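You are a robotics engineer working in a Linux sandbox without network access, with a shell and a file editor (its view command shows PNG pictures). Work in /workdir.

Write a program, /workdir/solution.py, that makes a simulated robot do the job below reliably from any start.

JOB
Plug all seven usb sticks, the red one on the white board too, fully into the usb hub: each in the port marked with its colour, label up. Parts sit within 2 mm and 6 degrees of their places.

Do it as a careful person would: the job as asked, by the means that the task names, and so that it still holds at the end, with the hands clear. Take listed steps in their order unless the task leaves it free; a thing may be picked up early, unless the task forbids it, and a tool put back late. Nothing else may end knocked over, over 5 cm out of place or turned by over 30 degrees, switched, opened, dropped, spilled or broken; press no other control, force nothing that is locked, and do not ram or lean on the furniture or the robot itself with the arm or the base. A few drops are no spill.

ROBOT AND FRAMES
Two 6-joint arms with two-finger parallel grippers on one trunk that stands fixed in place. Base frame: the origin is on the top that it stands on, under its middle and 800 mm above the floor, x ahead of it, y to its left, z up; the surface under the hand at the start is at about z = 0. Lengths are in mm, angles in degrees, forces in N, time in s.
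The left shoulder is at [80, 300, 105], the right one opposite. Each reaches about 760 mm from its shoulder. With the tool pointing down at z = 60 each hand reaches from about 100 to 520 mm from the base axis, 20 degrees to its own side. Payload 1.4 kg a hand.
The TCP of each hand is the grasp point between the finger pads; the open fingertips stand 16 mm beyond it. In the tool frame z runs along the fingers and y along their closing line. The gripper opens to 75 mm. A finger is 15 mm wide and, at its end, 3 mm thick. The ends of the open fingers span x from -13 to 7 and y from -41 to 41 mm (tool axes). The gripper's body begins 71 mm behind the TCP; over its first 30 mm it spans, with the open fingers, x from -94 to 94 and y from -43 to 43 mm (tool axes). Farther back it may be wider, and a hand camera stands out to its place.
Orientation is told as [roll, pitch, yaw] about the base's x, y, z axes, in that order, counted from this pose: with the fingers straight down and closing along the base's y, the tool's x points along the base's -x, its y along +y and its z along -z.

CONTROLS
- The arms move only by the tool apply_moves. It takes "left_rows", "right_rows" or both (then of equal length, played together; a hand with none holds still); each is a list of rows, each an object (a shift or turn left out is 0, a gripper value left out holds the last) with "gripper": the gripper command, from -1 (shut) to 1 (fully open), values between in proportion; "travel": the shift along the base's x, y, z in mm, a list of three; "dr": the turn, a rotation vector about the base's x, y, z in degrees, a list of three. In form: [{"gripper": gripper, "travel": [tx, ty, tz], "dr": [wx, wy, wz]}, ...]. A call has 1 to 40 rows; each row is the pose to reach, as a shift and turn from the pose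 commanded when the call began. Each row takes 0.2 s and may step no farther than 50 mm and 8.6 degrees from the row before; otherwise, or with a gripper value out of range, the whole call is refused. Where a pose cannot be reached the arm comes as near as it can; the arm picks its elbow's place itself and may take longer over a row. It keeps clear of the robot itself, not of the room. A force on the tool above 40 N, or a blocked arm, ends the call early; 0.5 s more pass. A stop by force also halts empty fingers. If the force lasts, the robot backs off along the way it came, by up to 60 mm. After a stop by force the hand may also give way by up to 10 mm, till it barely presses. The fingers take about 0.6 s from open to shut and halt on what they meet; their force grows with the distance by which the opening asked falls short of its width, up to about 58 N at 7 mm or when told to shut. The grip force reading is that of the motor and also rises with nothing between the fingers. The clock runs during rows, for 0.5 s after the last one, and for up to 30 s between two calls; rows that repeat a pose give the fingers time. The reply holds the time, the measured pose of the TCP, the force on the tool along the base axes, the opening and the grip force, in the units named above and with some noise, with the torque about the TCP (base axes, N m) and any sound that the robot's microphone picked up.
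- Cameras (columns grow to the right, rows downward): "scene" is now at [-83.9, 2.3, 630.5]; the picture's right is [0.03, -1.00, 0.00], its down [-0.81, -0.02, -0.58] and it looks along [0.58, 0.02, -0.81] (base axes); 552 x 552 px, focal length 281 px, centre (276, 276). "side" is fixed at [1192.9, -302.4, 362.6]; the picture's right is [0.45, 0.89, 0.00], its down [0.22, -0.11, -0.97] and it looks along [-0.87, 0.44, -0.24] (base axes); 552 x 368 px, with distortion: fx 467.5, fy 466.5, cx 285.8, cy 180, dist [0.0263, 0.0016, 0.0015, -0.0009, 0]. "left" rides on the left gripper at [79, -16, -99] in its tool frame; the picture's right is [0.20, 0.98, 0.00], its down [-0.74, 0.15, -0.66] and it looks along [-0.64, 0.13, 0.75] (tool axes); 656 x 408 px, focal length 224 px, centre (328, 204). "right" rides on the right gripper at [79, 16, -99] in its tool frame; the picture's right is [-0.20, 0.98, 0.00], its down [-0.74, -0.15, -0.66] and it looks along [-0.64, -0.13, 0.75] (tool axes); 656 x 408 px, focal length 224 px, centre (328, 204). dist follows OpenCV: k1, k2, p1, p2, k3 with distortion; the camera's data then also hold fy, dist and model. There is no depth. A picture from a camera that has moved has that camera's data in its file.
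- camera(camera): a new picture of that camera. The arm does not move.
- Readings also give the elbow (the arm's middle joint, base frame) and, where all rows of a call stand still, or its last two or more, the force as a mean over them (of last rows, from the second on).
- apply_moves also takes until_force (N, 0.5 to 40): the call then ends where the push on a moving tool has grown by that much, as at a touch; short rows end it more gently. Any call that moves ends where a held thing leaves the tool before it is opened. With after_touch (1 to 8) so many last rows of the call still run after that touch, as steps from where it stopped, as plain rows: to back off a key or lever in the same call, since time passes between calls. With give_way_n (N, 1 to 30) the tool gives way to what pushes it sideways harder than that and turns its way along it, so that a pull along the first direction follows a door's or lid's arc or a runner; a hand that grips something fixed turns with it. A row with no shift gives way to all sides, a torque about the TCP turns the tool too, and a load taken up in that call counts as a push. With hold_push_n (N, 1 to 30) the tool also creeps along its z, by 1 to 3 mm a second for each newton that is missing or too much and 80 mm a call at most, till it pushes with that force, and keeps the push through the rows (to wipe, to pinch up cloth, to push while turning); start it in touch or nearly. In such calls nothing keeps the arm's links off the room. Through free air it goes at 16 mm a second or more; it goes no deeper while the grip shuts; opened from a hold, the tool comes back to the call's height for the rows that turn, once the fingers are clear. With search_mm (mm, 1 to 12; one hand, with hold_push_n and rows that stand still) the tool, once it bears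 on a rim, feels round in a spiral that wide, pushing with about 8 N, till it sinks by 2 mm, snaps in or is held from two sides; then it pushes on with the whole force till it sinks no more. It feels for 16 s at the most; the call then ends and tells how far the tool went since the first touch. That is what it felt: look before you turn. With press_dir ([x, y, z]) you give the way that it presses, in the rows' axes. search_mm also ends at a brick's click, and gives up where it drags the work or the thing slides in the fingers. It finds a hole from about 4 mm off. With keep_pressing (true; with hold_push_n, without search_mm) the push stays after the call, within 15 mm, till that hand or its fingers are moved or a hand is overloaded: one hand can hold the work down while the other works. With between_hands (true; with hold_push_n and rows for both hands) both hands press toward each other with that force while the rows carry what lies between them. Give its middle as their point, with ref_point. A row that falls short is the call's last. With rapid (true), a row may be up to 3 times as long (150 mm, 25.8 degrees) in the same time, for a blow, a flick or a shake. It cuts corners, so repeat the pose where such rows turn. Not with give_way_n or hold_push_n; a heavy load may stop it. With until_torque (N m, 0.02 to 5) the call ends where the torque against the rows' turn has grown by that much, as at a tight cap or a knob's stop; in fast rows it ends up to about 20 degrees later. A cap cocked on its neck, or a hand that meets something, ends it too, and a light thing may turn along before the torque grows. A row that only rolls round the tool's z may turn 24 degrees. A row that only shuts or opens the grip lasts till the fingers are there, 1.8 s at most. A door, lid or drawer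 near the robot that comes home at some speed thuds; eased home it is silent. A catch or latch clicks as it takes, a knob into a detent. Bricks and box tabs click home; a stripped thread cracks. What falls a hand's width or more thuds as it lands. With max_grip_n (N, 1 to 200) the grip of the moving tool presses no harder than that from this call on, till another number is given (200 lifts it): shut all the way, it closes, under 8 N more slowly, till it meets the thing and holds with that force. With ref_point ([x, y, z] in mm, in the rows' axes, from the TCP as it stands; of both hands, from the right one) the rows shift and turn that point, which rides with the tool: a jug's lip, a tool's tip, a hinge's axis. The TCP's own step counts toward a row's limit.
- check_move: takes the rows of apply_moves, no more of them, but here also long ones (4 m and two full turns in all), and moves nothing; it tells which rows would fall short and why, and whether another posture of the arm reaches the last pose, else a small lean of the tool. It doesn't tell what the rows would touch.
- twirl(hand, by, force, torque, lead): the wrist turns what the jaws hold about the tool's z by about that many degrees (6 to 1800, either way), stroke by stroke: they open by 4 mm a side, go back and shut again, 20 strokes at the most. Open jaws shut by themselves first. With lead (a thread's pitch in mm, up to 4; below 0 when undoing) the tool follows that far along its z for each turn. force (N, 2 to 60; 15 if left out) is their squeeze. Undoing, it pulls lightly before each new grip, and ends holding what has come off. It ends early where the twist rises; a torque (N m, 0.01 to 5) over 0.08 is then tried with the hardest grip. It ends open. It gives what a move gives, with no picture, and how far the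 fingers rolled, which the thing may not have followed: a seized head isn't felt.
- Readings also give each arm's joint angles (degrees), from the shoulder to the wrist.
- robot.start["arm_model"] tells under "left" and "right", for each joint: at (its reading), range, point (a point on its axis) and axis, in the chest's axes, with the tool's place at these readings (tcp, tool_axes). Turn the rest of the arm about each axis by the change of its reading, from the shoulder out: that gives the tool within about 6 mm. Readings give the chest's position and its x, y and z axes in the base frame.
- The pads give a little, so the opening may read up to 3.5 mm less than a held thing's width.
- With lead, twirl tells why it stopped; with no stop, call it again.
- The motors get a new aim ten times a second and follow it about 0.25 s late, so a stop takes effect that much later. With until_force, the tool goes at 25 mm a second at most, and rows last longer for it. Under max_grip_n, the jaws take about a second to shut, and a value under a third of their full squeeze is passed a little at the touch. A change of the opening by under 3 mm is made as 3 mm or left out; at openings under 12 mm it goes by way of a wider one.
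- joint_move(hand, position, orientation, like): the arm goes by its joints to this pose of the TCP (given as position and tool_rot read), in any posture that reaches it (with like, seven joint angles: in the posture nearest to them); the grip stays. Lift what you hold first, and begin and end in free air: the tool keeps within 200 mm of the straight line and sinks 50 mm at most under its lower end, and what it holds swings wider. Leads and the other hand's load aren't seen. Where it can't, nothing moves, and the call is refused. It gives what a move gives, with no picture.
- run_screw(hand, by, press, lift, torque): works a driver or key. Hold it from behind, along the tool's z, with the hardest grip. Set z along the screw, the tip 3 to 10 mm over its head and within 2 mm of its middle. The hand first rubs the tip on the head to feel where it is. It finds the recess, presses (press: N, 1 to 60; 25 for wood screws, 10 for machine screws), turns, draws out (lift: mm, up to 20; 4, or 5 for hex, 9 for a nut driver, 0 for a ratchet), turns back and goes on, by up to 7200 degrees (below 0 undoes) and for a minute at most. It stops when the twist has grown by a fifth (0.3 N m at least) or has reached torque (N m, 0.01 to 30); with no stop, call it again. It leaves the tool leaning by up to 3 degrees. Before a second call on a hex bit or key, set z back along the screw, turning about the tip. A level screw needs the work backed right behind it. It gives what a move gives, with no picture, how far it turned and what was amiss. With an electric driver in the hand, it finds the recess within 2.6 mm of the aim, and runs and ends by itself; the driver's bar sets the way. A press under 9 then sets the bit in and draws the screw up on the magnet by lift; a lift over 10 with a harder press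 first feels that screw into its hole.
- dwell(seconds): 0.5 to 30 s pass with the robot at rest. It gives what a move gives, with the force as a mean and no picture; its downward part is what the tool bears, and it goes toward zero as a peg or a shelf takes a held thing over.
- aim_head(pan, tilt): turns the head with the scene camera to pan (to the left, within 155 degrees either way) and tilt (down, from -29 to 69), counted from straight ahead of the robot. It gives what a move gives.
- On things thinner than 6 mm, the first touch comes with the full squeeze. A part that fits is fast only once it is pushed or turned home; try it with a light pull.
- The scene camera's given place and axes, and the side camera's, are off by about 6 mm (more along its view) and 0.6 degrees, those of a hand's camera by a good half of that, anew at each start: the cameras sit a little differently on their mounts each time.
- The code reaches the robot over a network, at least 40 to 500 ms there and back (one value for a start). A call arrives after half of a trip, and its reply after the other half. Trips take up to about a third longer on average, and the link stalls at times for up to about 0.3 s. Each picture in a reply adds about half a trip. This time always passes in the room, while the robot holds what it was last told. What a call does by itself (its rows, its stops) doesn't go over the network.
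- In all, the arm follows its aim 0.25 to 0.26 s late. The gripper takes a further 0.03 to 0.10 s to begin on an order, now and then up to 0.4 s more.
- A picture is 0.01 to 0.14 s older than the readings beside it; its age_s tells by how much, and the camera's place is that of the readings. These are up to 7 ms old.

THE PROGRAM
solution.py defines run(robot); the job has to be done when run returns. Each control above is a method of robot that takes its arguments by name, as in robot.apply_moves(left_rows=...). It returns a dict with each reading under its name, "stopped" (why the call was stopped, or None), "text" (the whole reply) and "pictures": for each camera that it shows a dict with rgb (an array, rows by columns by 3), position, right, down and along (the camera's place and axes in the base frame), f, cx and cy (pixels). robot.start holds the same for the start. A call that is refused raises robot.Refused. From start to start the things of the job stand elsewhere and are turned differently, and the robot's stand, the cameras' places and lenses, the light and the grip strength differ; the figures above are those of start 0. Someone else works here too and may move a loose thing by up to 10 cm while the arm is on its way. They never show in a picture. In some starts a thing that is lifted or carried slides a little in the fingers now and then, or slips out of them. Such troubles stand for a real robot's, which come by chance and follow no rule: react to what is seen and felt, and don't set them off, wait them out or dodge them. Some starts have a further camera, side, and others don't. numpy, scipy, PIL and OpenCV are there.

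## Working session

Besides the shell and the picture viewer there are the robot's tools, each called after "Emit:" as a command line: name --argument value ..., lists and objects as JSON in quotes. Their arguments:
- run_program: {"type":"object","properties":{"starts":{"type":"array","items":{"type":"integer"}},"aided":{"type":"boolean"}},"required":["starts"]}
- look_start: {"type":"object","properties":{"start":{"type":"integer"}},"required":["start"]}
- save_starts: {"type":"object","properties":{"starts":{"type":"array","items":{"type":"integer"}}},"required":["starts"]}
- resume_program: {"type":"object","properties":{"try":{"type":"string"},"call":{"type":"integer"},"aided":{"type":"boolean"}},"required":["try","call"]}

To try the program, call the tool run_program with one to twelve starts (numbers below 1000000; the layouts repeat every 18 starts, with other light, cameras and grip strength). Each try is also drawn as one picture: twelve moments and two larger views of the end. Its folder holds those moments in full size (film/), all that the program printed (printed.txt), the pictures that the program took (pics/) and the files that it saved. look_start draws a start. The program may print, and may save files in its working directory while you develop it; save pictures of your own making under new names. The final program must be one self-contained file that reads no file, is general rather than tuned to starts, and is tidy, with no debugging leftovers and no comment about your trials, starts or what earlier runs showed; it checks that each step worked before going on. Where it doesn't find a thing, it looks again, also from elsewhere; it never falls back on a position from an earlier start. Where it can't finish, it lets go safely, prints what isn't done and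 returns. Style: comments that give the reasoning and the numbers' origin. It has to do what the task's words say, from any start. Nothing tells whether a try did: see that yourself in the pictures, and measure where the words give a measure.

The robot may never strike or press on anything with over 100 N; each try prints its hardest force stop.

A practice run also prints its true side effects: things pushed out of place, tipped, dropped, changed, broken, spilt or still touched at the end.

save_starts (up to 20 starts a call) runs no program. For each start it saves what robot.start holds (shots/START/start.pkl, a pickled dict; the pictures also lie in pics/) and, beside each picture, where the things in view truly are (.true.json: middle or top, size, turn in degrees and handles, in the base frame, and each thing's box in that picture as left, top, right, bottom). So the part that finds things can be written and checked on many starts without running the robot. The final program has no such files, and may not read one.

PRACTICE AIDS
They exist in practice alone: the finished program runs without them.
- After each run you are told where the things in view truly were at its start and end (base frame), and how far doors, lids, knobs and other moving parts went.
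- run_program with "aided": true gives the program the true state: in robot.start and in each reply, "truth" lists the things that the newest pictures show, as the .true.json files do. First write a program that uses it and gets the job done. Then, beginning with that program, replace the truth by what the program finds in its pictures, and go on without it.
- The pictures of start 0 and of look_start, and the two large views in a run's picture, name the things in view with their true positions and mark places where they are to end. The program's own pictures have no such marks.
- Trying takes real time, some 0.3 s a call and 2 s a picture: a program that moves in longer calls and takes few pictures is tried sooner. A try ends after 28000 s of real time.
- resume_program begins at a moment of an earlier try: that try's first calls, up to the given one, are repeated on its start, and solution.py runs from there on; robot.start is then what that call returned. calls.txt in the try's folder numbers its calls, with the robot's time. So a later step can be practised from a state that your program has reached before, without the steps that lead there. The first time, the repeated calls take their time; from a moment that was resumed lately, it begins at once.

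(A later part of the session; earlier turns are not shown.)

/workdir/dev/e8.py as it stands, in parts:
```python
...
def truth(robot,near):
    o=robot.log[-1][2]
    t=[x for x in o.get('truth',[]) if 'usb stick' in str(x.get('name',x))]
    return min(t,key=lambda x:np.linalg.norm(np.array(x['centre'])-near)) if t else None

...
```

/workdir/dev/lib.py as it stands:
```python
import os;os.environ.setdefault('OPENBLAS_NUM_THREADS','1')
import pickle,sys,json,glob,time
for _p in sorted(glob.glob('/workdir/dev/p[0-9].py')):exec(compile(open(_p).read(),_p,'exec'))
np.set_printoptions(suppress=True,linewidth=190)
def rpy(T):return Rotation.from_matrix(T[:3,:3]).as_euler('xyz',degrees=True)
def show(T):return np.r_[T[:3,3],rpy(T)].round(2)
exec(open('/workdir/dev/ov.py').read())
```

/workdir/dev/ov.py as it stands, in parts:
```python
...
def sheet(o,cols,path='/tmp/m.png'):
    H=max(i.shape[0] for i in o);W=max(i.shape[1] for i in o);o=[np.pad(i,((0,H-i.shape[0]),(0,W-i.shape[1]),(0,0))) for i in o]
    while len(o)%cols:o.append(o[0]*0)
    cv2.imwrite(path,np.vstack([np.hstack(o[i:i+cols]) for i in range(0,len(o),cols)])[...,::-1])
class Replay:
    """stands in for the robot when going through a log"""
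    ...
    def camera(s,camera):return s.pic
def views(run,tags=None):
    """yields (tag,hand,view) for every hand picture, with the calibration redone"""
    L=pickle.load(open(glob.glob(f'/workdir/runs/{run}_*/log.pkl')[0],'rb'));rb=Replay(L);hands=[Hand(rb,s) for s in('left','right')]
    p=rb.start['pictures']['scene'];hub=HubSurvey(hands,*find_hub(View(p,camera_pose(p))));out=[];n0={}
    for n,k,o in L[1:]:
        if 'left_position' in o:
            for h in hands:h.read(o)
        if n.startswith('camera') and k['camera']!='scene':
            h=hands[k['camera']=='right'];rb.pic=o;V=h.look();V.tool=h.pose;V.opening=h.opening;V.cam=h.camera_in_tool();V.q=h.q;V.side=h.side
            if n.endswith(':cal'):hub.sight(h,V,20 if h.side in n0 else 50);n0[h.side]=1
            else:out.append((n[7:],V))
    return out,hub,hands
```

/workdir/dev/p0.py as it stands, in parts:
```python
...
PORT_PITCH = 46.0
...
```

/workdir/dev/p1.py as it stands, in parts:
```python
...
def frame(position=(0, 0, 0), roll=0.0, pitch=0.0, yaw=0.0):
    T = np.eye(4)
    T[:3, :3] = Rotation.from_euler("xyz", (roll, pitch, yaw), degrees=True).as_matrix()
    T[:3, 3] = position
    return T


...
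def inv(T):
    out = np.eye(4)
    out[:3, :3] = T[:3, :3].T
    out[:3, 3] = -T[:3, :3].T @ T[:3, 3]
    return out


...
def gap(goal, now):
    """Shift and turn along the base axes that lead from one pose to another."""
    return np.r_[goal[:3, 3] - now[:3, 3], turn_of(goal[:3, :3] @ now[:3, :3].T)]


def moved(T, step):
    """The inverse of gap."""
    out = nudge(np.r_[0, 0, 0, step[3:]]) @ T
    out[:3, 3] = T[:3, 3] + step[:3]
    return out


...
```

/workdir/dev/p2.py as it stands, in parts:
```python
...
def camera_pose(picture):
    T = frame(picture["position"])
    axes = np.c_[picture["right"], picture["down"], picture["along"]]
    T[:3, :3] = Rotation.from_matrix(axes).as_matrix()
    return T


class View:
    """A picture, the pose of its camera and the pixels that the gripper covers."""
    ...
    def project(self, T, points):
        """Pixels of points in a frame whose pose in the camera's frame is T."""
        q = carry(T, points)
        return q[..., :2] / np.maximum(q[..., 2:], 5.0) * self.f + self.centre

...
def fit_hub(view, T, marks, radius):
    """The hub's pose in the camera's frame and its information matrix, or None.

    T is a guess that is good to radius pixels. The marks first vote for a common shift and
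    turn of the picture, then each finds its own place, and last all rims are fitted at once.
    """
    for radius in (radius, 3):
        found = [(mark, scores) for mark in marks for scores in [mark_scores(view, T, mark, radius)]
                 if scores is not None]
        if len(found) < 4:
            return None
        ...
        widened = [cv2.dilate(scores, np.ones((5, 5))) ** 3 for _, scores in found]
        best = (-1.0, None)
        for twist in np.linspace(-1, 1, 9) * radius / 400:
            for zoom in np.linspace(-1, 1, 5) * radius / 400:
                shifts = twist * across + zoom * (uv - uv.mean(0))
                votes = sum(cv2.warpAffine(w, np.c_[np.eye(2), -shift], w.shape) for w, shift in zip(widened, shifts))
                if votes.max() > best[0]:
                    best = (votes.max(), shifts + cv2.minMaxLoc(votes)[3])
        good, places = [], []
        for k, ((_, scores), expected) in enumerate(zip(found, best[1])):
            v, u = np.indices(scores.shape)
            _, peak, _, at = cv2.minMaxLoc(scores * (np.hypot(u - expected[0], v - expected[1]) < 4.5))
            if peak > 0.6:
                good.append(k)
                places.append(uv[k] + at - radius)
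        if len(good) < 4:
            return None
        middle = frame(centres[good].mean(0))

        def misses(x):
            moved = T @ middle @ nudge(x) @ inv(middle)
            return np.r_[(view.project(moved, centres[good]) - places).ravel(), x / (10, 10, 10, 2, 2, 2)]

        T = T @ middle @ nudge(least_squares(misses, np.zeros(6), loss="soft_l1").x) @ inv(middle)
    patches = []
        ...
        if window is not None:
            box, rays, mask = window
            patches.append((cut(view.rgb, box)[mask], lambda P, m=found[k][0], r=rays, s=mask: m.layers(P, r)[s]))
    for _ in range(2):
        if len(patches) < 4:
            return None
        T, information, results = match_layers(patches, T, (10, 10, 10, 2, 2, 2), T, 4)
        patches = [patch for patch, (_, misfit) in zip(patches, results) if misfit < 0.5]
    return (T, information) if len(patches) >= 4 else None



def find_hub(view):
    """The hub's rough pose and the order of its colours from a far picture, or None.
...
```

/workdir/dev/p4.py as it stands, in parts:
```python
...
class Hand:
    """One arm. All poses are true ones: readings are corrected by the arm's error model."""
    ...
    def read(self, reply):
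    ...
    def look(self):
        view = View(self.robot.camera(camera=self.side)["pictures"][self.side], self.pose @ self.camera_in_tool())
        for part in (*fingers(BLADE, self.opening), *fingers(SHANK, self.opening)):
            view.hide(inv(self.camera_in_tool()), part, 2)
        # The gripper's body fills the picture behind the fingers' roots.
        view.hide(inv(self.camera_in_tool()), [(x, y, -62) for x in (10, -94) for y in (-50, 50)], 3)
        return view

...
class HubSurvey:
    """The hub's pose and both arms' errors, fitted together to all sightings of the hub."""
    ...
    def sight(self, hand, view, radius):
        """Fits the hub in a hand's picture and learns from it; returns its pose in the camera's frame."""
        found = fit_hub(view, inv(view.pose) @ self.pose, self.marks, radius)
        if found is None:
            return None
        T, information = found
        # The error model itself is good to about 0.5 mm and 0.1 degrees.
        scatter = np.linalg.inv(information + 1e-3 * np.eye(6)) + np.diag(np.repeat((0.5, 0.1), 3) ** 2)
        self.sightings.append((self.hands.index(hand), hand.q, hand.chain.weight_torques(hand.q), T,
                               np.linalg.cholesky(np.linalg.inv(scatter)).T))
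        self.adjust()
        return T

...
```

Emit:
run_program --starts '[20,29,41,50,67,76]' --aided true

```text
start 20: the program ran to its end; ended at 141 s after 94 calls; force stops 0; side effects: none; picture: runs/016_start20/film.png
truly, at the start (base frame, mm): usb stick middle [621.0, 393.0, 17.0], turned -89.0 degrees; usb stick middle [317.0, 23.0, 4.0], turned -10.0 degrees; usb stick middle [81.0, -123.0, 4.0], turned 73.0 degrees; usb stick middle [159.0, -11.0, 4.0], turned 115.0 degrees; usb stick middle [137.0, -240.0, 4.0], turned 170.0 degrees; usb stick middle [420.0, -91.0, 4.0], turned 120.0 degrees; usb stick middle [424.0, 24.0, 4.0], turned -175.0 degrees; bench scale middle [375.0, -350.0, 9.0], turned -90.0 degrees; camera target plate middle [474.0, 314.0, 14.0], turned -91.0 degrees; crimp pin middle [354.0, 344.0, 3.0], turned -59.0 degrees; copier power key middle [540.0, -316.0, 46.0], slid to -0.0 (shut 0.0, open 2.0); copier copy key middle [540.0, -360.0, 46.0], slid to -0.0 (shut 0.0, open 2.0); dowel pin middle [366.0, 141.0, 29.0], turned -90.0 degrees; bench scale tare button middle [289.0, -405.0, 19.0], slid to -0.0 (shut 0.0, open 2.0); dowel pin middle [314.0, 141.0, 29.0], turned -90.0 degrees; pin stand middle [340.0, 115.0, 9.0], turned -90.0 degrees
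truly, at the end (base frame, mm): usb stick middle [621.0, 393.0, 17.0], turned -89.0 degrees; usb stick middle [317.0, 23.0, 4.0], turned -10.0 degrees; usb stick middle [81.0, -123.0, 4.0], turned 73.0 degrees; usb stick middle [159.0, -11.0, 4.0], turned 115.0 degrees; usb stick middle [137.0, -240.0, 4.0], turned 170.0 degrees; usb stick middle [420.0, -91.0, 4.0], turned 120.0 degrees; usb stick middle [424.0, 24.0, 4.0], turned -175.0 degrees; dowel pin middle [366.0, 89.0, 29.0], turned -90.0 degrees; dowel pin middle [314.0, 89.0, 29.0], turned -90.0 degrees; dowel pin middle [366.0, 141.0, 29.0], turned -90.0 degrees; pin stand middle [340.0, 115.0, 9.0], turned -90.0 degrees; dowel pin middle [314.0, 141.0, 29.0], turned -90.0 degrees; pendant power key middle [592.0, 193.0, 26.0], slid to -0.0 (shut 0.0, open 2.0); bench scale middle [375.0, -350.0, 9.0], turned -90.0 degrees; pendant reverse key middle [590.0, 217.0, 26.0], slid to -0.0 (shut 0.0, open 2.0); pendant stop key middle [614.0, 207.0, 26.0], slid to -0.0 (shut 0.0, open 2.0)
truly, parts that move: copier power key slides from 0 (shut) to 2 (open) mm: -0 at the start, -0 to -0 on the way, -0 at the end; copier copy key slides from 0 (shut) to 2 (open) mm: -0 at the start, -0 to -0 on the way, -0 at the end; bench scale tare button slides from 0 (shut) to 2 (open) mm: -0 at the start, -0 to -0 on the way, -0 at the end; copier check key slides from 0 (shut) to 2 (open) mm: -0 at the start, -0 to -0 on the way, -0 at the end; pendant reverse key slides from 0 (shut) to 2 (open) mm: -0 at the start, -0 to -0 on the way, -0 at the end; pendant power key slides from 0 (shut) to 2 (open) mm: -0 at the start, -0 to -0 on the way, -0 at the end; pendant minus key slides from 0 (shut) to 2 (open) mm: -0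 at the start, -0 to -0 on the way, -0 at the end; pendant run key slides from 0 (shut) to 2 (open) mm: -0 at the start, -0 to -0 on the way, -0 at the end
[-0.24 -0.42 -0.47 -1.79 -0.61 -1.91  1.49 -5.07  1.73 -0.24  0.08  0.1   0.03  0.15  0.93]
skip 4 [ 69.86577641  43.97349063  53.98489488  94.65161515 103.25126716  65.0192331 ]
[-1.54  0.4  -1.19  2.12  0.75 -2.48  0.25 -3.67  3.1  -0.31  0.28  0.14  0.01  0.27  0.63]
[212.7 175.   -1.4] [0.22 0.27 0.18 0.05 0.09 0.12]
skip 0 [-12.10727758  40.14096861  46.24839838  92.22288587  91.12130674  11.0133286 ]
skip 0 [-9.26629966 39.65541367 46.15699349 88.34507762 89.7214461  11.66813584]
short [81.0, -123.0, 4.0] [-211.   31.  -93.    8.   -6.   45.]
short [159.0, -11.0, 4.0] [-137.  145.  -67.   10.   -3.   88.]
short [137.0, -240.0, 4.0] [-174.  -75.  -67.    2.  -10.  -35.]
short [420.0, -91.0, 4.0] [117.  72. -66.  10.  -2.  95.]

start 29: the program ran to its end; ended at 122 s after 97 calls; force stops 0; side effects: none; picture: runs/016_start29/film.png
truly, at the start (base frame, mm): usb stick middle [569.0, 303.0, 17.0], turned -81.0 degrees; usb stick middle [265.0, -77.0, 4.0], turned 22.0 degrees; usb stick middle [185.0, -237.0, 4.0], turned 66.0 degrees; usb stick middle [370.0, -109.0, 4.0], turned 85.0 degrees; usb stick middle [278.0, 125.0, 4.0], turned 9.0 degrees; usb stick middle [380.0, -308.0, 4.0], turned -14.0 degrees; usb stick middle [102.0, -119.0, 4.0], turned -144.0 degrees; camera target plate middle [436.0, 204.0, 14.0], turned -83.0 degrees; copier power key middle [490.0, -416.0, 46.0], slid to -0.0 (shut 0.0, open 2.0); white plastic board middle [553.0, 358.0, 6.0], turned -82.0 degrees; copier copy key middle [490.0, -460.0, 46.0], slid to -0.0 (shut 0.0, open 2.0);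 bench scale middle [325.0, -450.0, 9.0], turned -90.0 degrees; red test lead middle [295.0, 444.0, 3.0]; copier check key middle [490.0, -500.0, 46.0], slid to -0.0 (shut 0.0, open 2.0); pendant reverse key middle [540.0, 117.0, 26.0], slid to -0.0 (shut 0.0, open 2.0); stick copier middle [530.0, -480.0, 23.0], turned -90.0 degrees
truly, at the end (base frame, mm): usb stick middle [569.0, 303.0, 17.0], turned -81.0 degrees; usb stick middle [265.0, -77.0, 4.0], turned 22.0 degrees; usb stick middle [185.0, -237.0, 4.0], turned 66.0 degrees; usb stick middle [370.0, -109.0, 4.0], turned 85.0 degrees; usb stick middle [278.0, 125.0, 4.0], turned 9.0 degrees; usb stick middle [380.0, -308.0, 4.0], turned -14.0 degrees; usb stick middle [102.0, -119.0, 4.0], turned -144.0 degrees; dowel pin middle [264.0, 41.0, 29.0], turned -90.0 degrees; dowel pin middle [316.0, 41.0, 29.0], turned -90.0 degrees; pin stand middle [290.0, 15.0, 9.0], turned -90.0 degrees; dowel pin middle [264.0, -11.0, 29.0], turned -90.0 degrees; crimp pin middle [304.0, 244.0, 3.0], turned -59.0 degrees; dowel pin middle [316.0, -11.0, 29.0], turned -90.0 degrees; camera target plate middle [436.0, 204.0, 14.0], turned -83.0 degrees; pendant reverse key middle [540.0, 117.0, 26.0], slid to -0.0 (shut 0.0, open 2.0); pendant power key middle [542.0, 93.0, 26.0], slid to -0.0 (shut 0.0, open 2.0)
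truly, parts that move: copier power key slides from 0 (shut) to 2 (open) mm: -0 at the start, -0 to -0 on the way, -0 at the end; copier copy key slides from 0 (shut) to 2 (open) mm: -0 at the start, -0 to -0 on the way, -0 at the end; copier check key slides from 0 (shut) to 2 (open) mm: -0 at the start, -0 to -0 on the way, -0 at the end; pendant reverse key slides from 0 (shut) to 2 (open) mm: -0 at the start, -0 to -0 on the way, -0 at the end; copier erase key slides from 0 (shut) to 2 (open) mm: -0 at the start, -0 to -0 on the way, -0 at the end; bench scale tare button slides from 0 (shut) to 2 (open) mm: -0 at the start, -0 to -0 on the way, -0 at the end; pendant power key slides from 0 (shut) to 2 (open) mm: -0 at the start, -0 to -0 on the way, -0 at the end; pendant minus key slides from 0 (shut) to 2 (open) mm: -0 at the start, -0 to -0 on the way, -0 at the end
[ 0.14 -0.17 -1.15 -0.81 -1.41  1.46 -1.63  2.   -0.22 -0.32  0.    0.    0.06  0.24  0.87]
[-0.43 -0.27 -0.89 -0.31  0.5  -1.49 -3.13 -0.14  0.72  0.17  0.08  0.13  0.06  0.22  0.99]
[162.4  77.1  -0.2] [0.46 0.44 0.25 0.08 0.13 0.14]
skip 0 [-10.43311221  39.75062497  46.21305538  91.27957897  91.88781426   7.72636212]
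skip 0 [-10.37115165  39.85615718  46.12702189  90.73317777  89.97906244  10.66277491]
short [370.0, -109.0, 4.0] [-2. -0. -5. -0.  0.  0.]
short [380.0, -308.0, 4.0] [-1. -1. -6. -0.  0. -0.]

start 41: the program ran to its end; ended at 112 s after 95 calls; force stops 0; side effects: none; picture: runs/016_start41/film.png
truly, at the start (base frame, mm): usb stick middle [605.0, 336.0, 17.0], turned -93.0 degrees; usb stick middle [329.0, 208.0, 4.0], turned -76.0 degrees; usb stick middle [84.0, -63.0, 4.0], turned 130.0 degrees; usb stick middle [406.0, -80.0, 4.0], turned -85.0 degrees; usb stick middle [435.0, 145.0, 4.0], turned 175.0 degrees; usb stick middle [119.0, -163.0, 4.0], turned -54.0 degrees; usb stick middle [336.0, -198.0, 4.0], turned 142.0 degrees; camera target plate middle [453.0, 268.0, 14.0], turned -95.0 degrees; crimp pin middle [354.0, 294.0, 3.0], turned -59.0 degrees; bench scale middle [375.0, -400.0, 9.0], turned -90.0 degrees; copier power key middle [540.0, -366.0, 46.0], slid to -0.0 (shut 0.0, open 2.0); copier copy key middle [540.0, -410.0, 46.0], slid to -0.0 (shut 0.0, open 2.0); bench scale tare button middle [289.0, -455.0, 19.0], slid to -0.0 (shut 0.0, open 2.0); copier check key middle [540.0, -450.0, 46.0], slid to -0.0 (shut 0.0, open 2.0); dowel pin middle [366.0, 91.0, 29.0], turned -90.0 degrees; red test lead middle [345.0, 494.0, 3.0]
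truly, at the end (base frame, mm): usb stick middle [605.0, 336.0, 17.0], turned -93.0 degrees; usb stick middle [329.0, 208.0, 4.0], turned -76.0 degrees; usb stick middle [84.0, -63.0, 4.0], turned 130.0 degrees; usb stick middle [406.0, -80.0, 4.0], turned -85.0 degrees; usb stick middle [435.0, 145.0, 4.0], turned 175.0 degrees; usb stick middle [119.0, -163.0, 4.0], turned -54.0 degrees; usb stick middle [336.0, -198.0, 4.0], turned 142.0 degrees; dowel pin middle [366.0, 39.0, 29.0], turned -90.0 degrees; dowel pin middle [314.0, 39.0, 29.0], turned -90.0 degrees; dowel pin middle [366.0, 91.0, 29.0], turned -90.0 degrees; pin stand middle [340.0, 65.0, 9.0], turned -90.0 degrees; dowel pin middle [314.0, 91.0, 29.0], turned -90.0 degrees; pendant power key middle [592.0, 143.0, 26.0], slid to -0.0 (shut 0.0, open 2.0); pendant reverse key middle [590.0, 167.0, 26.0], slid to -0.0 (shut 0.0, open 2.0); pendant stop key middle [614.0, 157.0, 26.0], slid to -0.0 (shut 0.0, open 2.0); pendant run key middle [637.0, 159.0, 26.0], slid to -0.0 (shut 0.0, open 2.0)
truly, parts that move: copier power key slides from 0 (shut) to 2 (open) mm: -0 at the start, -0 to -0 on the way, -0 at the end; copier copy key slides from 0 (shut) to 2 (open) mm: -0 at the start, -0 to -0 on the way, -0 at the end; bench scale tare button slides from 0 (shut) to 2 (open) mm: -0 at the start, -0 to -0 on the way, -0 at the end; copier check key slides from 0 (shut) to 2 (open) mm: -0 at the start, -0 to -0 on the way, -0 at the end; pendant reverse key slides from 0 (shut) to 2 (open) mm: -0 at the start, -0 to -0 on the way, -0 at the end; pendant minus key slides from 0 (shut) to 2 (open) mm: -0 at the start, -0 to -0 on the way, -0 at the end; emergency stop button slides from 0 (shut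) to 5 (open) mm: 0 at the start, 0 to 0 on the way, 0 at the end; pendant run key slides from 0 (shut) to 2 (open) mm: -0 at the start, -0 to -0 on the way, -0 at the end
[-0.98  0.02 -1.19  1.61 -1.9  -3.68  1.14 -1.43 -1.32  0.2  -0.13 -0.    0.06  0.27  0.77]
right 2 None False [ 0.3  0.2  0.5 -0.2  0.1 -0.3] [202.5 132.2   0.2] 2.4
skip 4 [ 65.66004381  39.40137599  62.72024336  96.43168344 107.2368763   59.59444884]
[ 1.44 -5.65  5.77 -7.1  -2.49 -0.6  -9.82 15.24 -6.07 -0.88 -0.2   0.2   0.07  0.54  1.25]
[203.7 137.9   0.9] [1.63 0.67 0.88 0.17 0.98 0.28]
skip 0 [-9.03721928 40.05077206 44.66500484 89.20458917 92.23500818 13.15873347]
skip 0 [-12.25080221  45.10819796  38.08322604  97.54449335  92.97972085   9.78357208]
right 1 [  1. -21.   4.   1.   1.  -1.]
right 2 [  2. -19.   1.  -0.   2.  -0.]
right 3 [  2. -21.   3.  -2.   1.   0.]
right 4 [ -0. -23.   3.  -1.   2.   0.]
short [605.0, 336.0, 17.0] [ 0.  4. -6. -0.  0.  0.]
short [84.0, -63.0, 4.0] [-13.  -6. -88.  -1.  -0.   1.]
short [406.0, -80.0, 4.0] [  3. -19.  -2.  -2.   2.   1.]
short [435.0, 145.0, 4.0] [331. 192. -79.  -0.  -1.  46.]
short [119.0, -163.0, 4.0] [-223. -123.  -18.   -4.    2.   27.]
short [336.0, -198.0, 4.0] [ -79. -133.   -9.    6.    4.  -96.]

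start 50: the program ran to its end; ended at 99 s after 82 calls; force stops 0; side effects: none; picture: runs/016_start50/film.png
truly, at the start (base frame, mm): usb stick middle [647.0, 389.0, 17.0], turned -91.0 degrees; usb stick middle [181.0, -177.0, 4.0], turned 43.0 degrees; usb stick middle [433.0, -155.0, 4.0], turned -98.0 degrees; usb stick middle [171.0, -86.0, 4.0], turned 70.0 degrees; usb stick middle [386.0, 258.0, 4.0], turned 25.0 degrees; usb stick middle [430.0, -12.0, 4.0], turned -19.0 degrees; usb stick middle [322.0, -92.0, 4.0], turned -123.0 degrees; bench scale middle [375.0, -350.0, 9.0], turned -90.0 degrees; crimp pin middle [354.0, 344.0, 3.0], turned -59.0 degrees; camera target plate middle [498.0, 316.0, 14.0], turned -93.0 degrees; copier power key middle [540.0, -316.0, 46.0], slid to -0.0 (shut 0.0, open 2.0); copier copy key middle [540.0, -360.0, 46.0], slid to -0.0 (shut 0.0, open 2.0); dowel pin middle [366.0, 141.0, 29.0], turned -90.0 degrees; bench scale tare button middle [289.0, -405.0, 19.0], slid to -0.0 (shut 0.0, open 2.0); dowel pin middle [314.0, 141.0, 29.0], turned -90.0 degrees; copier erase key middle [540.0, -440.0, 46.0], slid to -0.0 (shut 0.0, open 2.0)
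truly, at the end (base frame, mm): usb stick middle [647.0, 389.0, 17.0], turned -91.0 degrees; usb stick middle [181.0, -177.0, 4.0], turned 43.0 degrees; usb stick middle [433.0, -155.0, 4.0], turned -98.0 degrees; usb stick middle [171.0, -86.0, 4.0], turned 70.0 degrees; usb stick middle [386.0, 258.0, 4.0], turned 25.0 degrees; usb stick middle [430.0, -12.0, 4.0], turned -19.0 degrees; usb stick middle [322.0, -92.0, 4.0], turned -123.0 degrees; crimp pin middle [354.0, 344.0, 3.0], turned -59.0 degrees; dowel pin middle [366.0, 141.0, 29.0], turned -90.0 degrees; dowel pin middle [314.0, 141.0, 29.0], turned -90.0 degrees; camera target plate middle [498.0, 316.0, 14.0], turned -93.0 degrees; pin stand middle [340.0, 115.0, 9.0], turned -90.0 degrees; dowel pin middle [366.0, 89.0, 29.0], turned -90.0 degrees; dowel pin middle [314.0, 89.0, 29.0], turned -90.0 degrees; pendant reverse key middle [590.0, 217.0, 26.0], slid to -0.0 (shut 0.0, open 2.0); pendant power key middle [592.0, 193.0, 26.0], slid to -0.0 (shut 0.0, open 2.0)
truly, parts that move: copier power key slides from 0 (shut) to 2 (open) mm: -0 at the start, -0 to -0 on the way, -0 at the end; copier copy key slides from 0 (shut) to 2 (open) mm: -0 at the start, -0 to -0 on the way, -0 at the end; bench scale tare button slides from 0 (shut) to 2 (open) mm: -0 at the start, -0 to -0 on the way, -0 at the end; copier erase key slides from 0 (shut) to 2 (open) mm: -0 at the start, -0 to -0 on the way, -0 at the end; copier check key slides from 0 (shut) to 2 (open) mm: -0 at the start, -0 to -0 on the way, -0 at the end; pendant reverse key slides from 0 (shut) to 2 (open) mm: -0 at the start, -0 to -0 on the way, -0 at the end; pendant stop key slides from 0 (shut) to 2 (open) mm: -0 at the start,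 -0 to -0 on the way, -0 at the end; pendant power key slides from 0 (shut) to 2 (open) mm: -0 at the start, -0 to -0 on the way, -0 at the end
[-0.21  0.3  -1.34 -0.52  0.58  0.06 -2.96 -1.36  4.52 -0.19  0.14  0.23  0.03  0.2   0.93]
skip 4 [ 70.13633203  43.6557292   53.79298096  94.70721975 104.10248951  64.13486098]
[-1.7   0.8  -1.39  2.26 -0.09 -1.69  1.23 -0.37  3.84 -0.13 -0.03 -0.14  0.01  0.28  0.75]
[211.2 176.   -1.2] [0.39 0.44 0.3  0.04 0.14 0.14]
skip 0 [-11.85508081  39.4554524   46.81797888  90.94491914  89.92922142   9.06252973]
skip 0 [-9.10676645 39.24627104 46.26439813 88.19749922 90.57692815 10.85940378]
unreachable {'name': 'usb stick', 'centre': [647.0, 389.0, 17.0], 'size': [57.0, 20.0, 9.0], 'yaw': -91.0, 'tilt': 0, 'foot_top_z': [13.0, 21.0]}
short [433.0, -155.0, 4.0] [ 1. -1. -5.  0.  0.  0.]
unreachable {'name': 'usb stick', 'centre': [430.0, -12.0, 4.0], 'size': [57.0, 20.0, 9.0], 'yaw': -19.0, 'tilt': 0, 'foot_top_z': [0.0, 9.0]}

start 67: the program ran to its end; ended at 121 s after 99 calls; force stops 0; side effects: none; picture: runs/016_start67/film.png
truly, at the start (base frame, mm): usb stick middle [550.0, 373.0, 17.0], turned -86.0 degrees; usb stick middle [338.0, 163.0, 4.0], turned -177.0 degrees; usb stick middle [380.0, -285.0, 4.0], turned 152.0 degrees; usb stick middle [336.0, -161.0, 4.0], turned -124.0 degrees; usb stick middle [102.0, -62.0, 4.0], turned 90.0 degrees; usb stick middle [309.0, -80.0, 4.0], turned 68.0 degrees; usb stick middle [71.0, -163.0, 4.0], turned 158.0 degrees; camera target plate middle [408.0, 287.0, 14.0], turned -88.0 degrees; copier copy key middle [490.0, -460.0, 46.0], slid to -0.0 (shut 0.0, open 2.0); bench scale middle [325.0, -450.0, 9.0], turned -90.0 degrees; red test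 lead middle [295.0, 444.0, 3.0]; white plastic board middle [539.0, 429.0, 6.0], turned -87.0 degrees; copier check key middle [490.0, -500.0, 46.0], slid to -0.0 (shut 0.0, open 2.0); pendant reverse key middle [540.0, 117.0, 26.0], slid to -0.0 (shut 0.0, open 2.0); stick copier middle [530.0, -480.0, 23.0], turned -90.0 degrees; pendant power key middle [542.0, 93.0, 26.0], slid to -0.0 (shut 0.0, open 2.0)
truly, at the end (base frame, mm): usb stick middle [550.0, 373.0, 17.0], turned -86.0 degrees; usb stick middle [338.0, 163.0, 4.0], turned -177.0 degrees; usb stick middle [380.0, -285.0, 4.0], turned 152.0 degrees; usb stick middle [336.0, -161.0, 4.0], turned -124.0 degrees; usb stick middle [102.0, -62.0, 4.0], turned 90.0 degrees; usb stick middle [309.0, -80.0, 4.0], turned 68.0 degrees; usb stick middle [71.0, -163.0, 4.0], turned 158.0 degrees; camera target plate middle [408.0, 287.0, 14.0], turned -88.0 degrees; white plastic board middle [539.0, 429.0, 6.0], turned -87.0 degrees; red test lead middle [295.0, 444.0, 3.0]; pendant reverse key middle [540.0, 117.0, 26.0], slid to -0.0 (shut 0.0, open 2.0); dowel pin middle [264.0, -11.0, 29.0], turned -90.0 degrees; pendant stop key middle [564.0, 107.0, 26.0], slid to -0.0 (shut 0.0, open 2.0); pendant power key middle [542.0, 93.0, 26.0], slid to -0.0 (shut 0.0, open 2.0); pendant run key middle [587.0, 109.0, 26.0], slid to -0.0 (shut 0.0, open 2.0); pendant minus key middle [609.0, 122.0, 26.0], slid to -0.0 (shut 0.0, open 2.0)
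truly, parts that move: copier copy key slides from 0 (shut) to 2 (open) mm: -0 at the start, -0 to -0 on the way, -0 at the end; copier check key slides from 0 (shut) to 2 (open) mm: -0 at the start, -0 to -0 on the way, -0 at the end; pendant reverse key slides from 0 (shut) to 2 (open) mm: -0 at the start, -0 to -0 on the way, -0 at the end; pendant power key slides from 0 (shut) to 2 (open) mm: -0 at the start, -0 to -0 on the way, -0 at the end; copier power key slides from 0 (shut) to 2 (open) mm: -0 at the start, -0 to -0 on the way, -0 at the end; pendant stop key slides from 0 (shut) to 2 (open) mm: -0 at the start, -0 to -0 on the way, -0 at the end; bench scale tare button slides from 0 (shut) to 2 (open) mm: -0 at the start, -0 to -0 on the way, -0 at the end; pendant run key slides from 0 (shut) to 2 (open) mm: -0 at the start, -0 to -0 on the way, -0 at the end
[-1.17  0.24 -0.22 -0.67 -1.82  0.52 -0.45 -4.03  3.13 -0.3   0.03  0.03  0.05  0.12  0.76]
[-1.4  -0.14 -0.87  1.46 -0.4  -1.11  2.96 -2.5  -7.83 -0.12  0.03 -0.16  0.09  0.24  0.92]
[159.7  78.7  -0.5] [0.66 0.67 0.53 0.09 0.13 0.22]
skip 0 [-10.30753637  39.46103373  45.61636551  91.22320241  92.25980571   8.6872507 ]
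left 2 [-45. -34.   1.   0.  -0. -11.]
left 3 [-46. -32.   1.  -0.   1. -11.]
left 4 [-47. -33.   2.  -0.   1. -10.]
skip 0 [-9.40348103 39.42979414 45.97493728 88.95022028 90.88296894 10.29343752]
right 1 [ 195. -141.   23.   18.    8.    2.]
right 2 [60. 16. 24. 14. 14. 42.]
right 3 [ 70. -69.  26. -10.  10.  78.]
right 4 [ 69. -70.  25.  -3.  14.  78.]
short [550.0, 373.0, 17.0] [ 92.  31.  24.   4. -30.  -9.]
short [338.0, 163.0, 4.0] [-125. -175.   15.    1.  -15.  -11.]
short [71.0, -163.0, 4.0] [ -0.  -3. -16.  -1.   1.   1.]

start 76: the program ran to its end; ended at 137 s after 96 calls; force stops 0; side effects: none; picture: runs/016_start76/film.png
truly, at the start (base frame, mm): usb stick middle [635.0, 259.0, 17.0], turned -85.0 degrees; usb stick middle [436.0, -41.0, 4.0], turned -140.0 degrees; usb stick middle [356.0, -204.0, 4.0], turned -158.0 degrees; usb stick middle [318.0, -125.0, 4.0], turned -158.0 degrees; usb stick middle [291.0, -269.0, 4.0], turned 178.0 degrees; usb stick middle [206.0, -278.0, 4.0], turned -165.0 degrees; usb stick middle [432.0, -312.0, 4.0], turned -100.0 degrees; crimp pin middle [354.0, 194.0, 3.0], turned -59.0 degrees; red test lead middle [345.0, 394.0, 3.0]; camera target plate middle [495.0, 169.0, 14.0], turned -87.0 degrees; bench scale middle [375.0, -500.0, 9.0], turned -90.0 degrees; copier power key middle [540.0, -466.0, 46.0], slid to -0.0 (shut 0.0, open 2.0); white plastic board middle [622.0, 314.0, 6.0], turned -86.0 degrees; dowel pin middle [366.0, -61.0, 29.0], turned -90.0 degrees; dowel pin middle [314.0, -61.0, 29.0], turned -90.0 degrees; copier copy key middle [540.0, -510.0, 46.0], slid to -0.0 (shut 0.0, open 2.0)
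truly, at the end (base frame, mm): usb stick middle [635.0, 259.0, 17.0], turned -85.0 degrees; usb stick middle [436.0, -41.0, 4.0], turned -140.0 degrees; usb stick middle [356.0, -204.0, 4.0], turned -158.0 degrees; usb stick middle [318.0, -125.0, 4.0], turned -158.0 degrees; usb stick middle [291.0, -269.0, 4.0], turned 178.0 degrees; usb stick middle [206.0, -278.0, 4.0], turned -165.0 degrees; usb stick middle [432.0, -312.0, 4.0], turned -100.0 degrees; white plastic board middle [622.0, 314.0, 6.0], turned -86.0 degrees; camera target plate middle [495.0, 169.0, 14.0], turned -87.0 degrees; pendant minus key middle [659.0, 72.0, 26.0], slid to -0.0 (shut 0.0, open 2.0); emergency stop button middle [694.0, 63.0, 52.0], slid to 0.0 (shut 0.0, open 5.0); pendant reverse key middle [590.0, 67.0, 26.0], slid to -0.0 (shut 0.0, open 2.0); pendant run key middle [637.0, 59.0, 26.0], slid to -0.0 (shut 0.0, open 2.0); pendant stop key middle [614.0, 57.0, 26.0], slid to -0.0 (shut 0.0, open 2.0); control pendant middle [650.0, 59.0, 20.0], turned -85.0 degrees; pendant power key middle [592.0, 43.0, 26.0], slid to -0.0 (shut 0.0, open 2.0)
truly, parts that move: copier power key slides from 0 (shut) to 2 (open) mm: -0 at the start, -0 to -0 on the way, -0 at the end; copier copy key slides from 0 (shut) to 2 (open) mm: -0 at the start, -0 to -0 on the way, -0 at the end; bench scale tare button slides from 0 (shut) to 2 (open) mm: -0 at the start, -0 to -0 on the way, -0 at the end; pendant minus key slides from 0 (shut) to 2 (open) mm: -0 at the start, -0 to -0 on the way, -0 at the end; emergency stop button slides from 0 (shut) to 5 (open) mm: 0 at the start, 0 to 0 on the way, 0 at the end; pendant reverse key slides from 0 (shut) to 2 (open) mm: -0 at the start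, -0 to -0 on the way, -0 at the end; pendant run key slides from 0 (shut) to 2 (open) mm: -0 at the start, -0 to -0 on the way, -0 at the end; pendant stop key slides from 0 (shut) to 2 (open) mm: -0 at the start, -0 to -0 on the way, -0 at the end
[ 0.25  0.14 -1.73 -0.51 -1.17  0.05 -1.32 -5.9  -6.62 -0.3   0.    0.08  0.05  0.26  0.97]
[-0.77  0.14 -1.26 -0.54 -0.17 -1.6  -0.04 -1.28  3.11  0.04  0.14  0.06  0.04  0.21  0.95]
[214.5  27.5  -0.2] [0.46 0.35 0.46 0.07 0.14 0.17]
skip 0 [-10.119817    39.46279078  46.87372004  90.95024904  91.66022555   9.09399954]
skip 0 [-10.04012039  39.6359946   46.43483508  91.02466528  90.65267846  10.77976405]
short [206.0, -278.0, 4.0] [ -1.  -0. -68.   0.  -0.  -0.]
short [432.0, -312.0, 4.0] [233. -45. -68.   0.   0.  65.]
```

```bash
cd /workdir
sed -i "s#def views(run,tags=None):#def views(run,tags=None):\n    if '_' not in run:run+='_*'#; s#runs/{run}_\*/log.pkl#runs/{run}/log.pkl#" dev/ov.py
cat > /tmp/t4.py <<'E'
exec(open('/workdir/dev/lib.py').read())
L=pickle.load(open('/workdir/runs/016_start67/log.pkl','rb'))
c=0
for n,k,o in L[1:]:
    x=[l for l in o['text'].split('\n') if not l.startswith(('left_','right_','chest','head','t:'))]
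    if n.startswith('apply') and x and c<6:print(n,o['stopped'],x,[q for q in o if not q.startswith(('left_','right_'))]);c+=1
L=pickle.load(open('/workdir/runs/016_start41/log.pkl','rb'));rb=Replay(L);hands=[Hand(rb,s) for s in('left','right')]
p=rb.start['pictures']['scene'];hub=HubSurvey(hands,*find_hub(View(p,camera_pose(p))));n0={};ims=[];print(hub.place)
for n,k,o in L[1:]:
    if 'left_position' in o:
        for h in hands:h.read(o)
    if n=='camera:cal':
        h=hands[k['camera']=='right'];rb.pic=o;V=h.look();T0=inv(V.pose)@hub.pose;T=hub.sight(h,V,20 if h.side in n0 else 50);n0[h.side]=1
        print(h.side,None if T is None else gap(T,T0).round(1),hub.place.round(1))
        if h.side=='right':
            im=np.clip(V.rgb,0,255).astype(np.uint8).copy()
            for P,c in((T0,(255,0,255)),(T,(0,255,255))):
                if P is not None:
                    for u in V.project(P,[m.centre for m in hub.marks]):cv2.circle(im,tuple(u.astype(int)),2,c,-1)
            ims.append(im)
sheet(ims[:2],2)
E
python3 /tmp/t4.py
```

```text
apply_moves:cal None ["left joints allow a turn about the tool's z of: [200.0, -50.0]"] ['stopped', 'text', 't', "left joints allow a turn about the tool's z of", 'chest position', 'chest axes', 'head pan, tilt', 'truth', 'pictures']
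apply_moves:cal None ["left joints allow a turn about the tool's z of: [170.0, -80.0]"] ['stopped', 'text', 't', "left joints allow a turn about the tool's z of", 'chest position', 'chest axes', 'head pan, tilt', 'truth', 'pictures']
apply_moves:cal None ["left joints allow a turn about the tool's z of: [230.0, -10.0]"] ['stopped', 'text', 't', "left joints allow a turn about the tool's z of", 'chest position', 'chest axes', 'head pan, tilt', 'truth', 'pictures']
apply_moves:cal None ["left joints allow a turn about the tool's z of: [180.0, -70.0]"] ['stopped', 'text', 't', "left joints allow a turn about the tool's z of", 'chest position', 'chest axes', 'head pan, tilt', 'truth', 'pictures']
apply_moves:cal None ["left joints allow a turn about the tool's z of: [190.0, -50.0]"] ['stopped', 'text', 't', "left joints allow a turn about the tool's z of", 'chest position', 'chest axes', 'head pan, tilt', 'truth', 'pictures']
apply_moves:cal None ["left joints allow a turn about the tool's z of: [130.0, -30.0]"] ['stopped', 'text', 't', "left joints allow a turn about the tool's z of", 'chest position', 'chest axes', 'head pan, tilt', 'truth', 'pictures']
[217.74 130.     0.  ]
left [  4.5 -12.1  -4.   -1.8   2.8  -1.7] [203.  127.6   1. ]
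left [-1.3 -0.8 -2.3  0.3 -0.  -0.3] [202.6 131.8   0.5]
left [ 1.7  0.5 -0.1  0.2  0.4  0.2] [202.1 131.3   0.7]
left [ 1.  -1.   0.   0.2  0.4  0. ] [203.5 130.1   0.5]
left [-0.4 -0.  -0.2 -0.1 -0.4  0.3] [203.5 130.2   0.4]
left [-1.1  0.4 -0.4  0.1 -0.1 -0.2] [203.2 130.5   0.4]
right [  0.6 -17.1  31.8  -1.4  -5.3  -3.9] [204.7 132.9   1. ]
right [-3.9 -3.3  8.5 -0.2 -0.3 -1.9] [202.5 132.2   0.2]
right None [202.5 132.2   0.2]
right [  4.5 -10.9  -7.4  -0.2  -0.9  -0.1] [206.1 140.    1.7]
right [-0.8  1.2  0.4 -2.5 -0.2 -0.4] [203.7 137.9   0.9]
```

View /tmp/m.png

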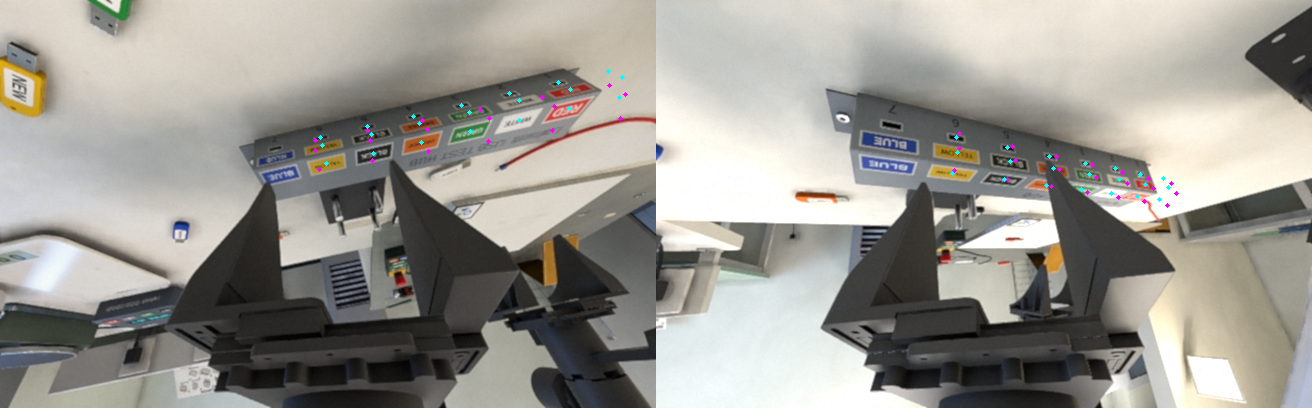

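```bash
cd /workdir; cat > /tmp/t4.py <<'E'
exec(open('/workdir/dev/lib.py').read())
import re,collections
C=collections.Counter();ex={}
for f in glob.glob('/workdir/runs/01[1-6]*/log.pkl'):
    for n,k,o in pickle.load(open(f,'rb'))[1:]:
        for l in o['text'].split('\n'):
            if not l.startswith(('left_','right_','chest','head','t:')):
                key=re.sub(r'[-\d.]+','#',l)[:60];C[key]+=1;ex[key]=(n.split(':')[0],l[:330],o.get('stopped'),[q for q in o if 'short' in q or 'fell' in q])
for k,v in C.most_common(25):print(v,ex[k])
E
python3 /tmp/t4.py
```

```text
484 ('apply_moves', "right joints allow a turn about the tool's z of: [200.0, -50.0]", None, [])
364 ('camera', 'taken', None, [])
194 ('apply_moves', "left joints allow a turn about the tool's z of: [130.0, -110.0]", None, [])
45 ('apply_moves', 'stops so far: 2, the hardest at 40 N', None, [])
26 ('apply_moves', "right hand out of reach, approached as far as the arm can: row 2 (row 2: the arm would meet the robot's body; short by 18.0 mm and 0.0 degrees)", None, [])
8 ('apply_moves', 'left hand out of reach, approached as far as the arm can: row 1 (row 1: joint 4 at its end (1 is at the shoulder); short by 19.0 mm and 5.0 degrees)', None, [])
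5 ('apply_moves', 'the right forearm leant on something, up to 5 N', None, [])
2 ('apply_moves', 'stopped in row 1 (right hand): the force on the tool passed its limit at 40 N (the readings are from after the stop); the commanded pose is now the measured one', 'stopped in row 1 (right hand): the force on the tool passed its limit at 40 N (the readings are from after the stop); the commanded pose is now the measured one', [])
1 ('apply_moves', 'stopped in row 1 (right hand): the held thing left the tool; the commanded pose is now the measured one', 'stopped in row 1 (right hand): the held thing left the tool; the commanded pose is now the measured one', [])
```

```bash
cd /workdir; cat > /tmp/t4.py <<'E'
exec(open('/workdir/dev/lib.py').read())
for f in sorted(glob.glob('/workdir/runs/01[1-6]*/log.pkl')):
    L=pickle.load(open(f,'rb'));rb=Replay(L);hands=[Hand(rb,s) for s in('left','right')]
    for i,(n,k,o) in enumerate(L[1:]):
        if 'right_position' not in o:continue
        for h in hands:h.read(o)
        for l in o['text'].split('\n'):
            if 'leant' in l:print(f[14:26],n,l,show(hands[1].reading)[:3],hands[1].q.round(0),o['right_elbow'])
            if 'left the tool' in l:print(f[14:26],n,l[:60],o['right_grip_width'])
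# how the command behaves after a short call
L=pickle.load(open('/workdir/runs/016_start67/log.pkl','rb'));rb=Replay(L);hands=[Hand(rb,s) for s in('left','right')];c=0
for n,k,o in L[1:]:
    if not n.startswith('apply'):continue
    for h in hands:
        key=h.side+'_rows'
        if key in k:
            r=k[key][-1];cmd=moved(h.command,np.r_[r['travel'],r['dr']]);h.read(o);s=[l for l in o['text'].split('\n') if 'reach' in l]
            e=gap(cmd,h.reading)
            if s or np.abs(e).max()>5:print(h.side,len(k[key]),e.round(0),s and s[0][52:170])
            h.command=h.reading if np.abs(e).max()>5 else cmd
E
python3 /tmp/t4.py
```

```text
015_start0/l apply_moves:top stopped in row 1 (right hand): the held thing left the tool; 25.7
016_start41/ apply_moves:hover5 the right forearm leant on something, up to 7 N [369.3 -65.3 132.3] [ 39.  27.  68.  80.  82. -57.] [170.0, -211.1, 340.2]
016_start41/ apply_moves:hover5 the right forearm leant on something, up to 8 N [368.1 -65.1 102.8] [ 39.  26.  77.  71.  82. -57.] [163.9, -215.0, 342.9]
016_start41/ apply_moves:hover5 the right forearm leant on something, up to 6 N [368.  -58.4  58.7] [ 40.  26.  86.  60.  82. -56.] [165.0, -211.9, 342.1]
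016_start41/ apply_moves:hover5 the right forearm leant on something, up to 8 N [366.5 -65.6 139.9] [ 39.  27.  67.  81.  82. -57.] [167.2, -212.0, 341.1]
016_start41/ apply_moves:hover6 the right forearm leant on something, up to 5 N [415.6 -40.  144.4] [ 38.  42.  42.  88.  82. -52.] [215.0, -181.1, 302.0]
right 4 [-5.  2. -1.  9. -7. -2.] m can: row 3 (row 3: the arm would meet the robot's body; short by 2.0 mm and 3.0 degrees)
right 14 [ 249. -242.   -7.    9.   21.   -5.] m can: row 2 (row 2: joint 4 at its end (1 is at the shoulder); short by 16.0 mm and 7.0 degrees)
left 7 [-45. -34.   1.   0.  -0. -11.]  can: row 6 (row 6: the arm would meet the other arm; short by 26.0 mm and 5.0 degrees)
right 16 [-49.  99.  31.   1.  -7.  10.] m can: row 1 (row 1: joint 4 at its end (1 is at the shoulder); short by 44.0 mm and 3.0 degrees)
right 14 [-136.  157.    1.   -0.    0.   40.] m can: row 1 (row 1: joint 4 at its end (1 is at the shoulder); short by 44.0 mm and 3.0 degrees)
right 20 [ 10. -87.  -1. -11.   1.  36.] m can: row 1 (row 1: joint 4 at its end (1 is at the shoulder); short by 11.0 mm and 7.0 degrees)
right 19 [-102.  157.    5.   -6.   -2.  -13.] m can: row 11 (row 11: joint 6 at its end (1 is at the shoulder); short by 20.0 mm and 2.0 degrees)
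left 7 [140.  64.  35.   1. -31.   2.]  can: row 1 (row 1: joint 4 at its end (1 is at the shoulder); short by 11.0 mm and 1.0 degrees)
left 2 [  0.   1. -10.  -0.   0.  -0.] []
left 3 [ 2. -1. 13.  0. -0. -0.] []
left 11 [-216. -206.   -9.   -2.   15.   -2.]  can: row 1 (row 1: joint 4 at its end (1 is at the shoulder); short by 19.0 mm and 5.0 degrees)
left 2 [ -2.   1. -17.   0.   1.  -0.] []
left 3 [ 1.  2. 15. -0. -0.  0.] []
right 9 [ 31. -85. -20.   6. -17. -64.] m can: row 1 (row 1: joint 6 at its end (1 is at the shoulder); short by 8.0 mm and 7.0 degrees)
right 15 [ 6.  2.  1.  0. -0.  0.] []
right 2 [-6. -1. -3. -0.  0.  0.] []
right 3 [ 1.  1.  6.  0. -1. -0.] []
right 10 [ 1. -2. -6. -1. -0. -0.] []
right 3 [-1.  5.  5.  1.  0.  0.] []
right 16 [-0. -6. -4. -0. -1.  0.] []
right 2 [  0.  -2. -23.  -1.   0.  -0.] m can: row 2 (row 2: the arm would meet the robot's body; short by 18.0 mm and 0.0 degrees)
right 3 [-0.  4.  6.  1.  0. -0.] []
```

```bash
cd /workdir
python3 - <<'E'
s=open('/workdir/dev/p2.py').read()
s=s.replace('''    """The hub's pose in the camera's frame and its information matrix, or None.
''','''    """The hub's pose in the camera's frame, its information matrix and a score, or None.
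''')
s=s.replace('''        good, places = [], []
''','''        good, places, score = [], [], 0.0
''')
s=s.replace('''                places.append(uv[k] + at - radius)
''','''                places.append(uv[k] + at - radius)
                score += max(0.0, peak - 0.75)
''')
s=s.replace("return (T, information) if len(patches) >= 4 else None\n\n","return (T, information, score) if len(patches) >= 4 else None\n")
open('/workdir/dev/p2.py','w').write(s)
s=open('/workdir/dev/p4.py').read()
s=s.replace('''        found = fit_hub(view, inv(view.pose) @ self.pose, self.marks, radius)
        if found is None:
            return None
        T, information = found
''','''        # An arm's first guess can be a whole port off, so the neighbouring places compete.
        first = all(sighting[0] != self.hands.index(hand) for sighting in self.sightings)
        shifts = np.arange(-2, 3) * 0.7 * PORT_PITCH if first else [0]
        fits = [fit_hub(view, inv(view.pose) @ self.pose @ frame((0, y, 0)), self.marks, radius) for y in shifts]
        print([f and round(f[2],2) for f in fits])  # DEV
        if not any(fits):
            return None
        T, information, _ = max(filter(None, fits), key=lambda fit: fit[2])
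''')
open('/workdir/dev/p4.py','w').write(s)
E
sed -i 's/20 if h.side in n0 else 50/20 if h.side in n0 else 35/' dev/ov.py
cat > /tmp/t5.py <<'E'
exec(open('/workdir/dev/lib.py').read())
D={}
for s in(20,29,41,50,67,76):
    o,hub,hands=views(f'016_start{s}');print(s,hub.place.round(1),np.std(hub.rests,0).round(2),[h.errors[6:9].round(1) for h in hands])
    L=pickle.load(open(f'/workdir/runs/016_start{s}/log.pkl','rb'))
    tr=[x for x in L[0][2]['truth'] if x['name']=='usb stick']
    ts=[o_['truth'] for n,k,o_ in L[1:] if n.startswith('camera') and not n.endswith(':cal')]
    for (t,V),x in zip(o,ts):V.rgb=V.rgb.astype(np.uint8);V.tag=t;V.truth=[y for y in x if y['name']=='usb stick']
    p=L[0][2]['pictures']['scene']
    D[s]=dict(views=[V.__dict__ for t,V in o],hub=hub.pose,truth=tr,scene=View(p,camera_pose(p)).__dict__)
pickle.dump(D,open('/tmp/D.pkl','wb'))
E
python3 /tmp/t5.py | awk '{ if ($0 ~ /^\[[^,]*\]$/) printf "%s",$0; else print }'
```

```text
[1.16, 0.78, 2.85, 3.09, 1.14]
[2.06][2.17][2.31][2.77][3.56][1.37, 0.71, 2.4, None, 0.46]
[2.98][1.72][3.65][2.86]20 [212.7 175.   -1.4] [0.22 0.27 0.18 0.05 0.09 0.12] [array([ 1.4, -5.5,  1.9]), array([ 0.2, -3.7,  3.1])]
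[1.4, 0.98, 2.39, 2.53, 0.84]
[3.3][2.62][2.88][3.34][3.65][1.0, 3.07, 2.58, 0.9, 0.94]
[2.66][1.52][2.88][1.97][2.54]29 [162.4  77.1  -0.2] [0.47 0.44 0.25 0.08 0.12 0.14] [array([-1.6,  2.1, -0.3]), array([-3.1, -0.2,  0.7])]
[1.2, 0.88, 2.76, 3.14, 0.75]
[2.95][2.7][3.6][3.47][3.95][1.52, 0.77, None, None, None]
[2.67][1.92][2.77][3.36]41 [211.7 137.2   3.2] [0.27 0.4  0.27 0.05 0.12 0.15] [array([ 1.1, -1.6, -1.1]), array([-2.7, -2.8, -1.8])]
[0.96, 0.78, 3.23, 2.84, 0.68]
[1.88][2.15][2.16][2.9][3.8][1.17, 0.54, 2.29, 1.91, 0.56]
[1.91][1.52][3.08][2.64]50 [211.2 176.   -1.2] [0.39 0.44 0.3  0.04 0.14 0.14] [array([-3.1, -1.7,  4.6]), array([ 1.2, -0.4,  3.8])]
[1.07, 1.0, 3.22, 2.97, 0.93]
[3.47][2.49][3.01][3.19][4.0][0.97, 2.68, 2.72, 0.85, 1.02]
[2.79][1.8][3.15][1.99][2.43]67 [159.7  78.7  -0.5] [0.66 0.67 0.53 0.09 0.13 0.22] [array([-0.4, -3.5,  2.9]), array([ 3. , -2.5, -7.8])]
[1.09, 1.06, 2.85, 3.18, 0.92]
[2.74][2.41][3.06][2.89][3.21][0.99, 2.54, 2.52, 0.65, 0.94]
[2.43][1.53][2.49][1.87][2.41]76 [214.5  27.5  -0.2] [0.46 0.35 0.47 0.07 0.13 0.17] [array([-1.4, -6.1, -6.5]), array([-0. , -1.3,  3.1])]
```

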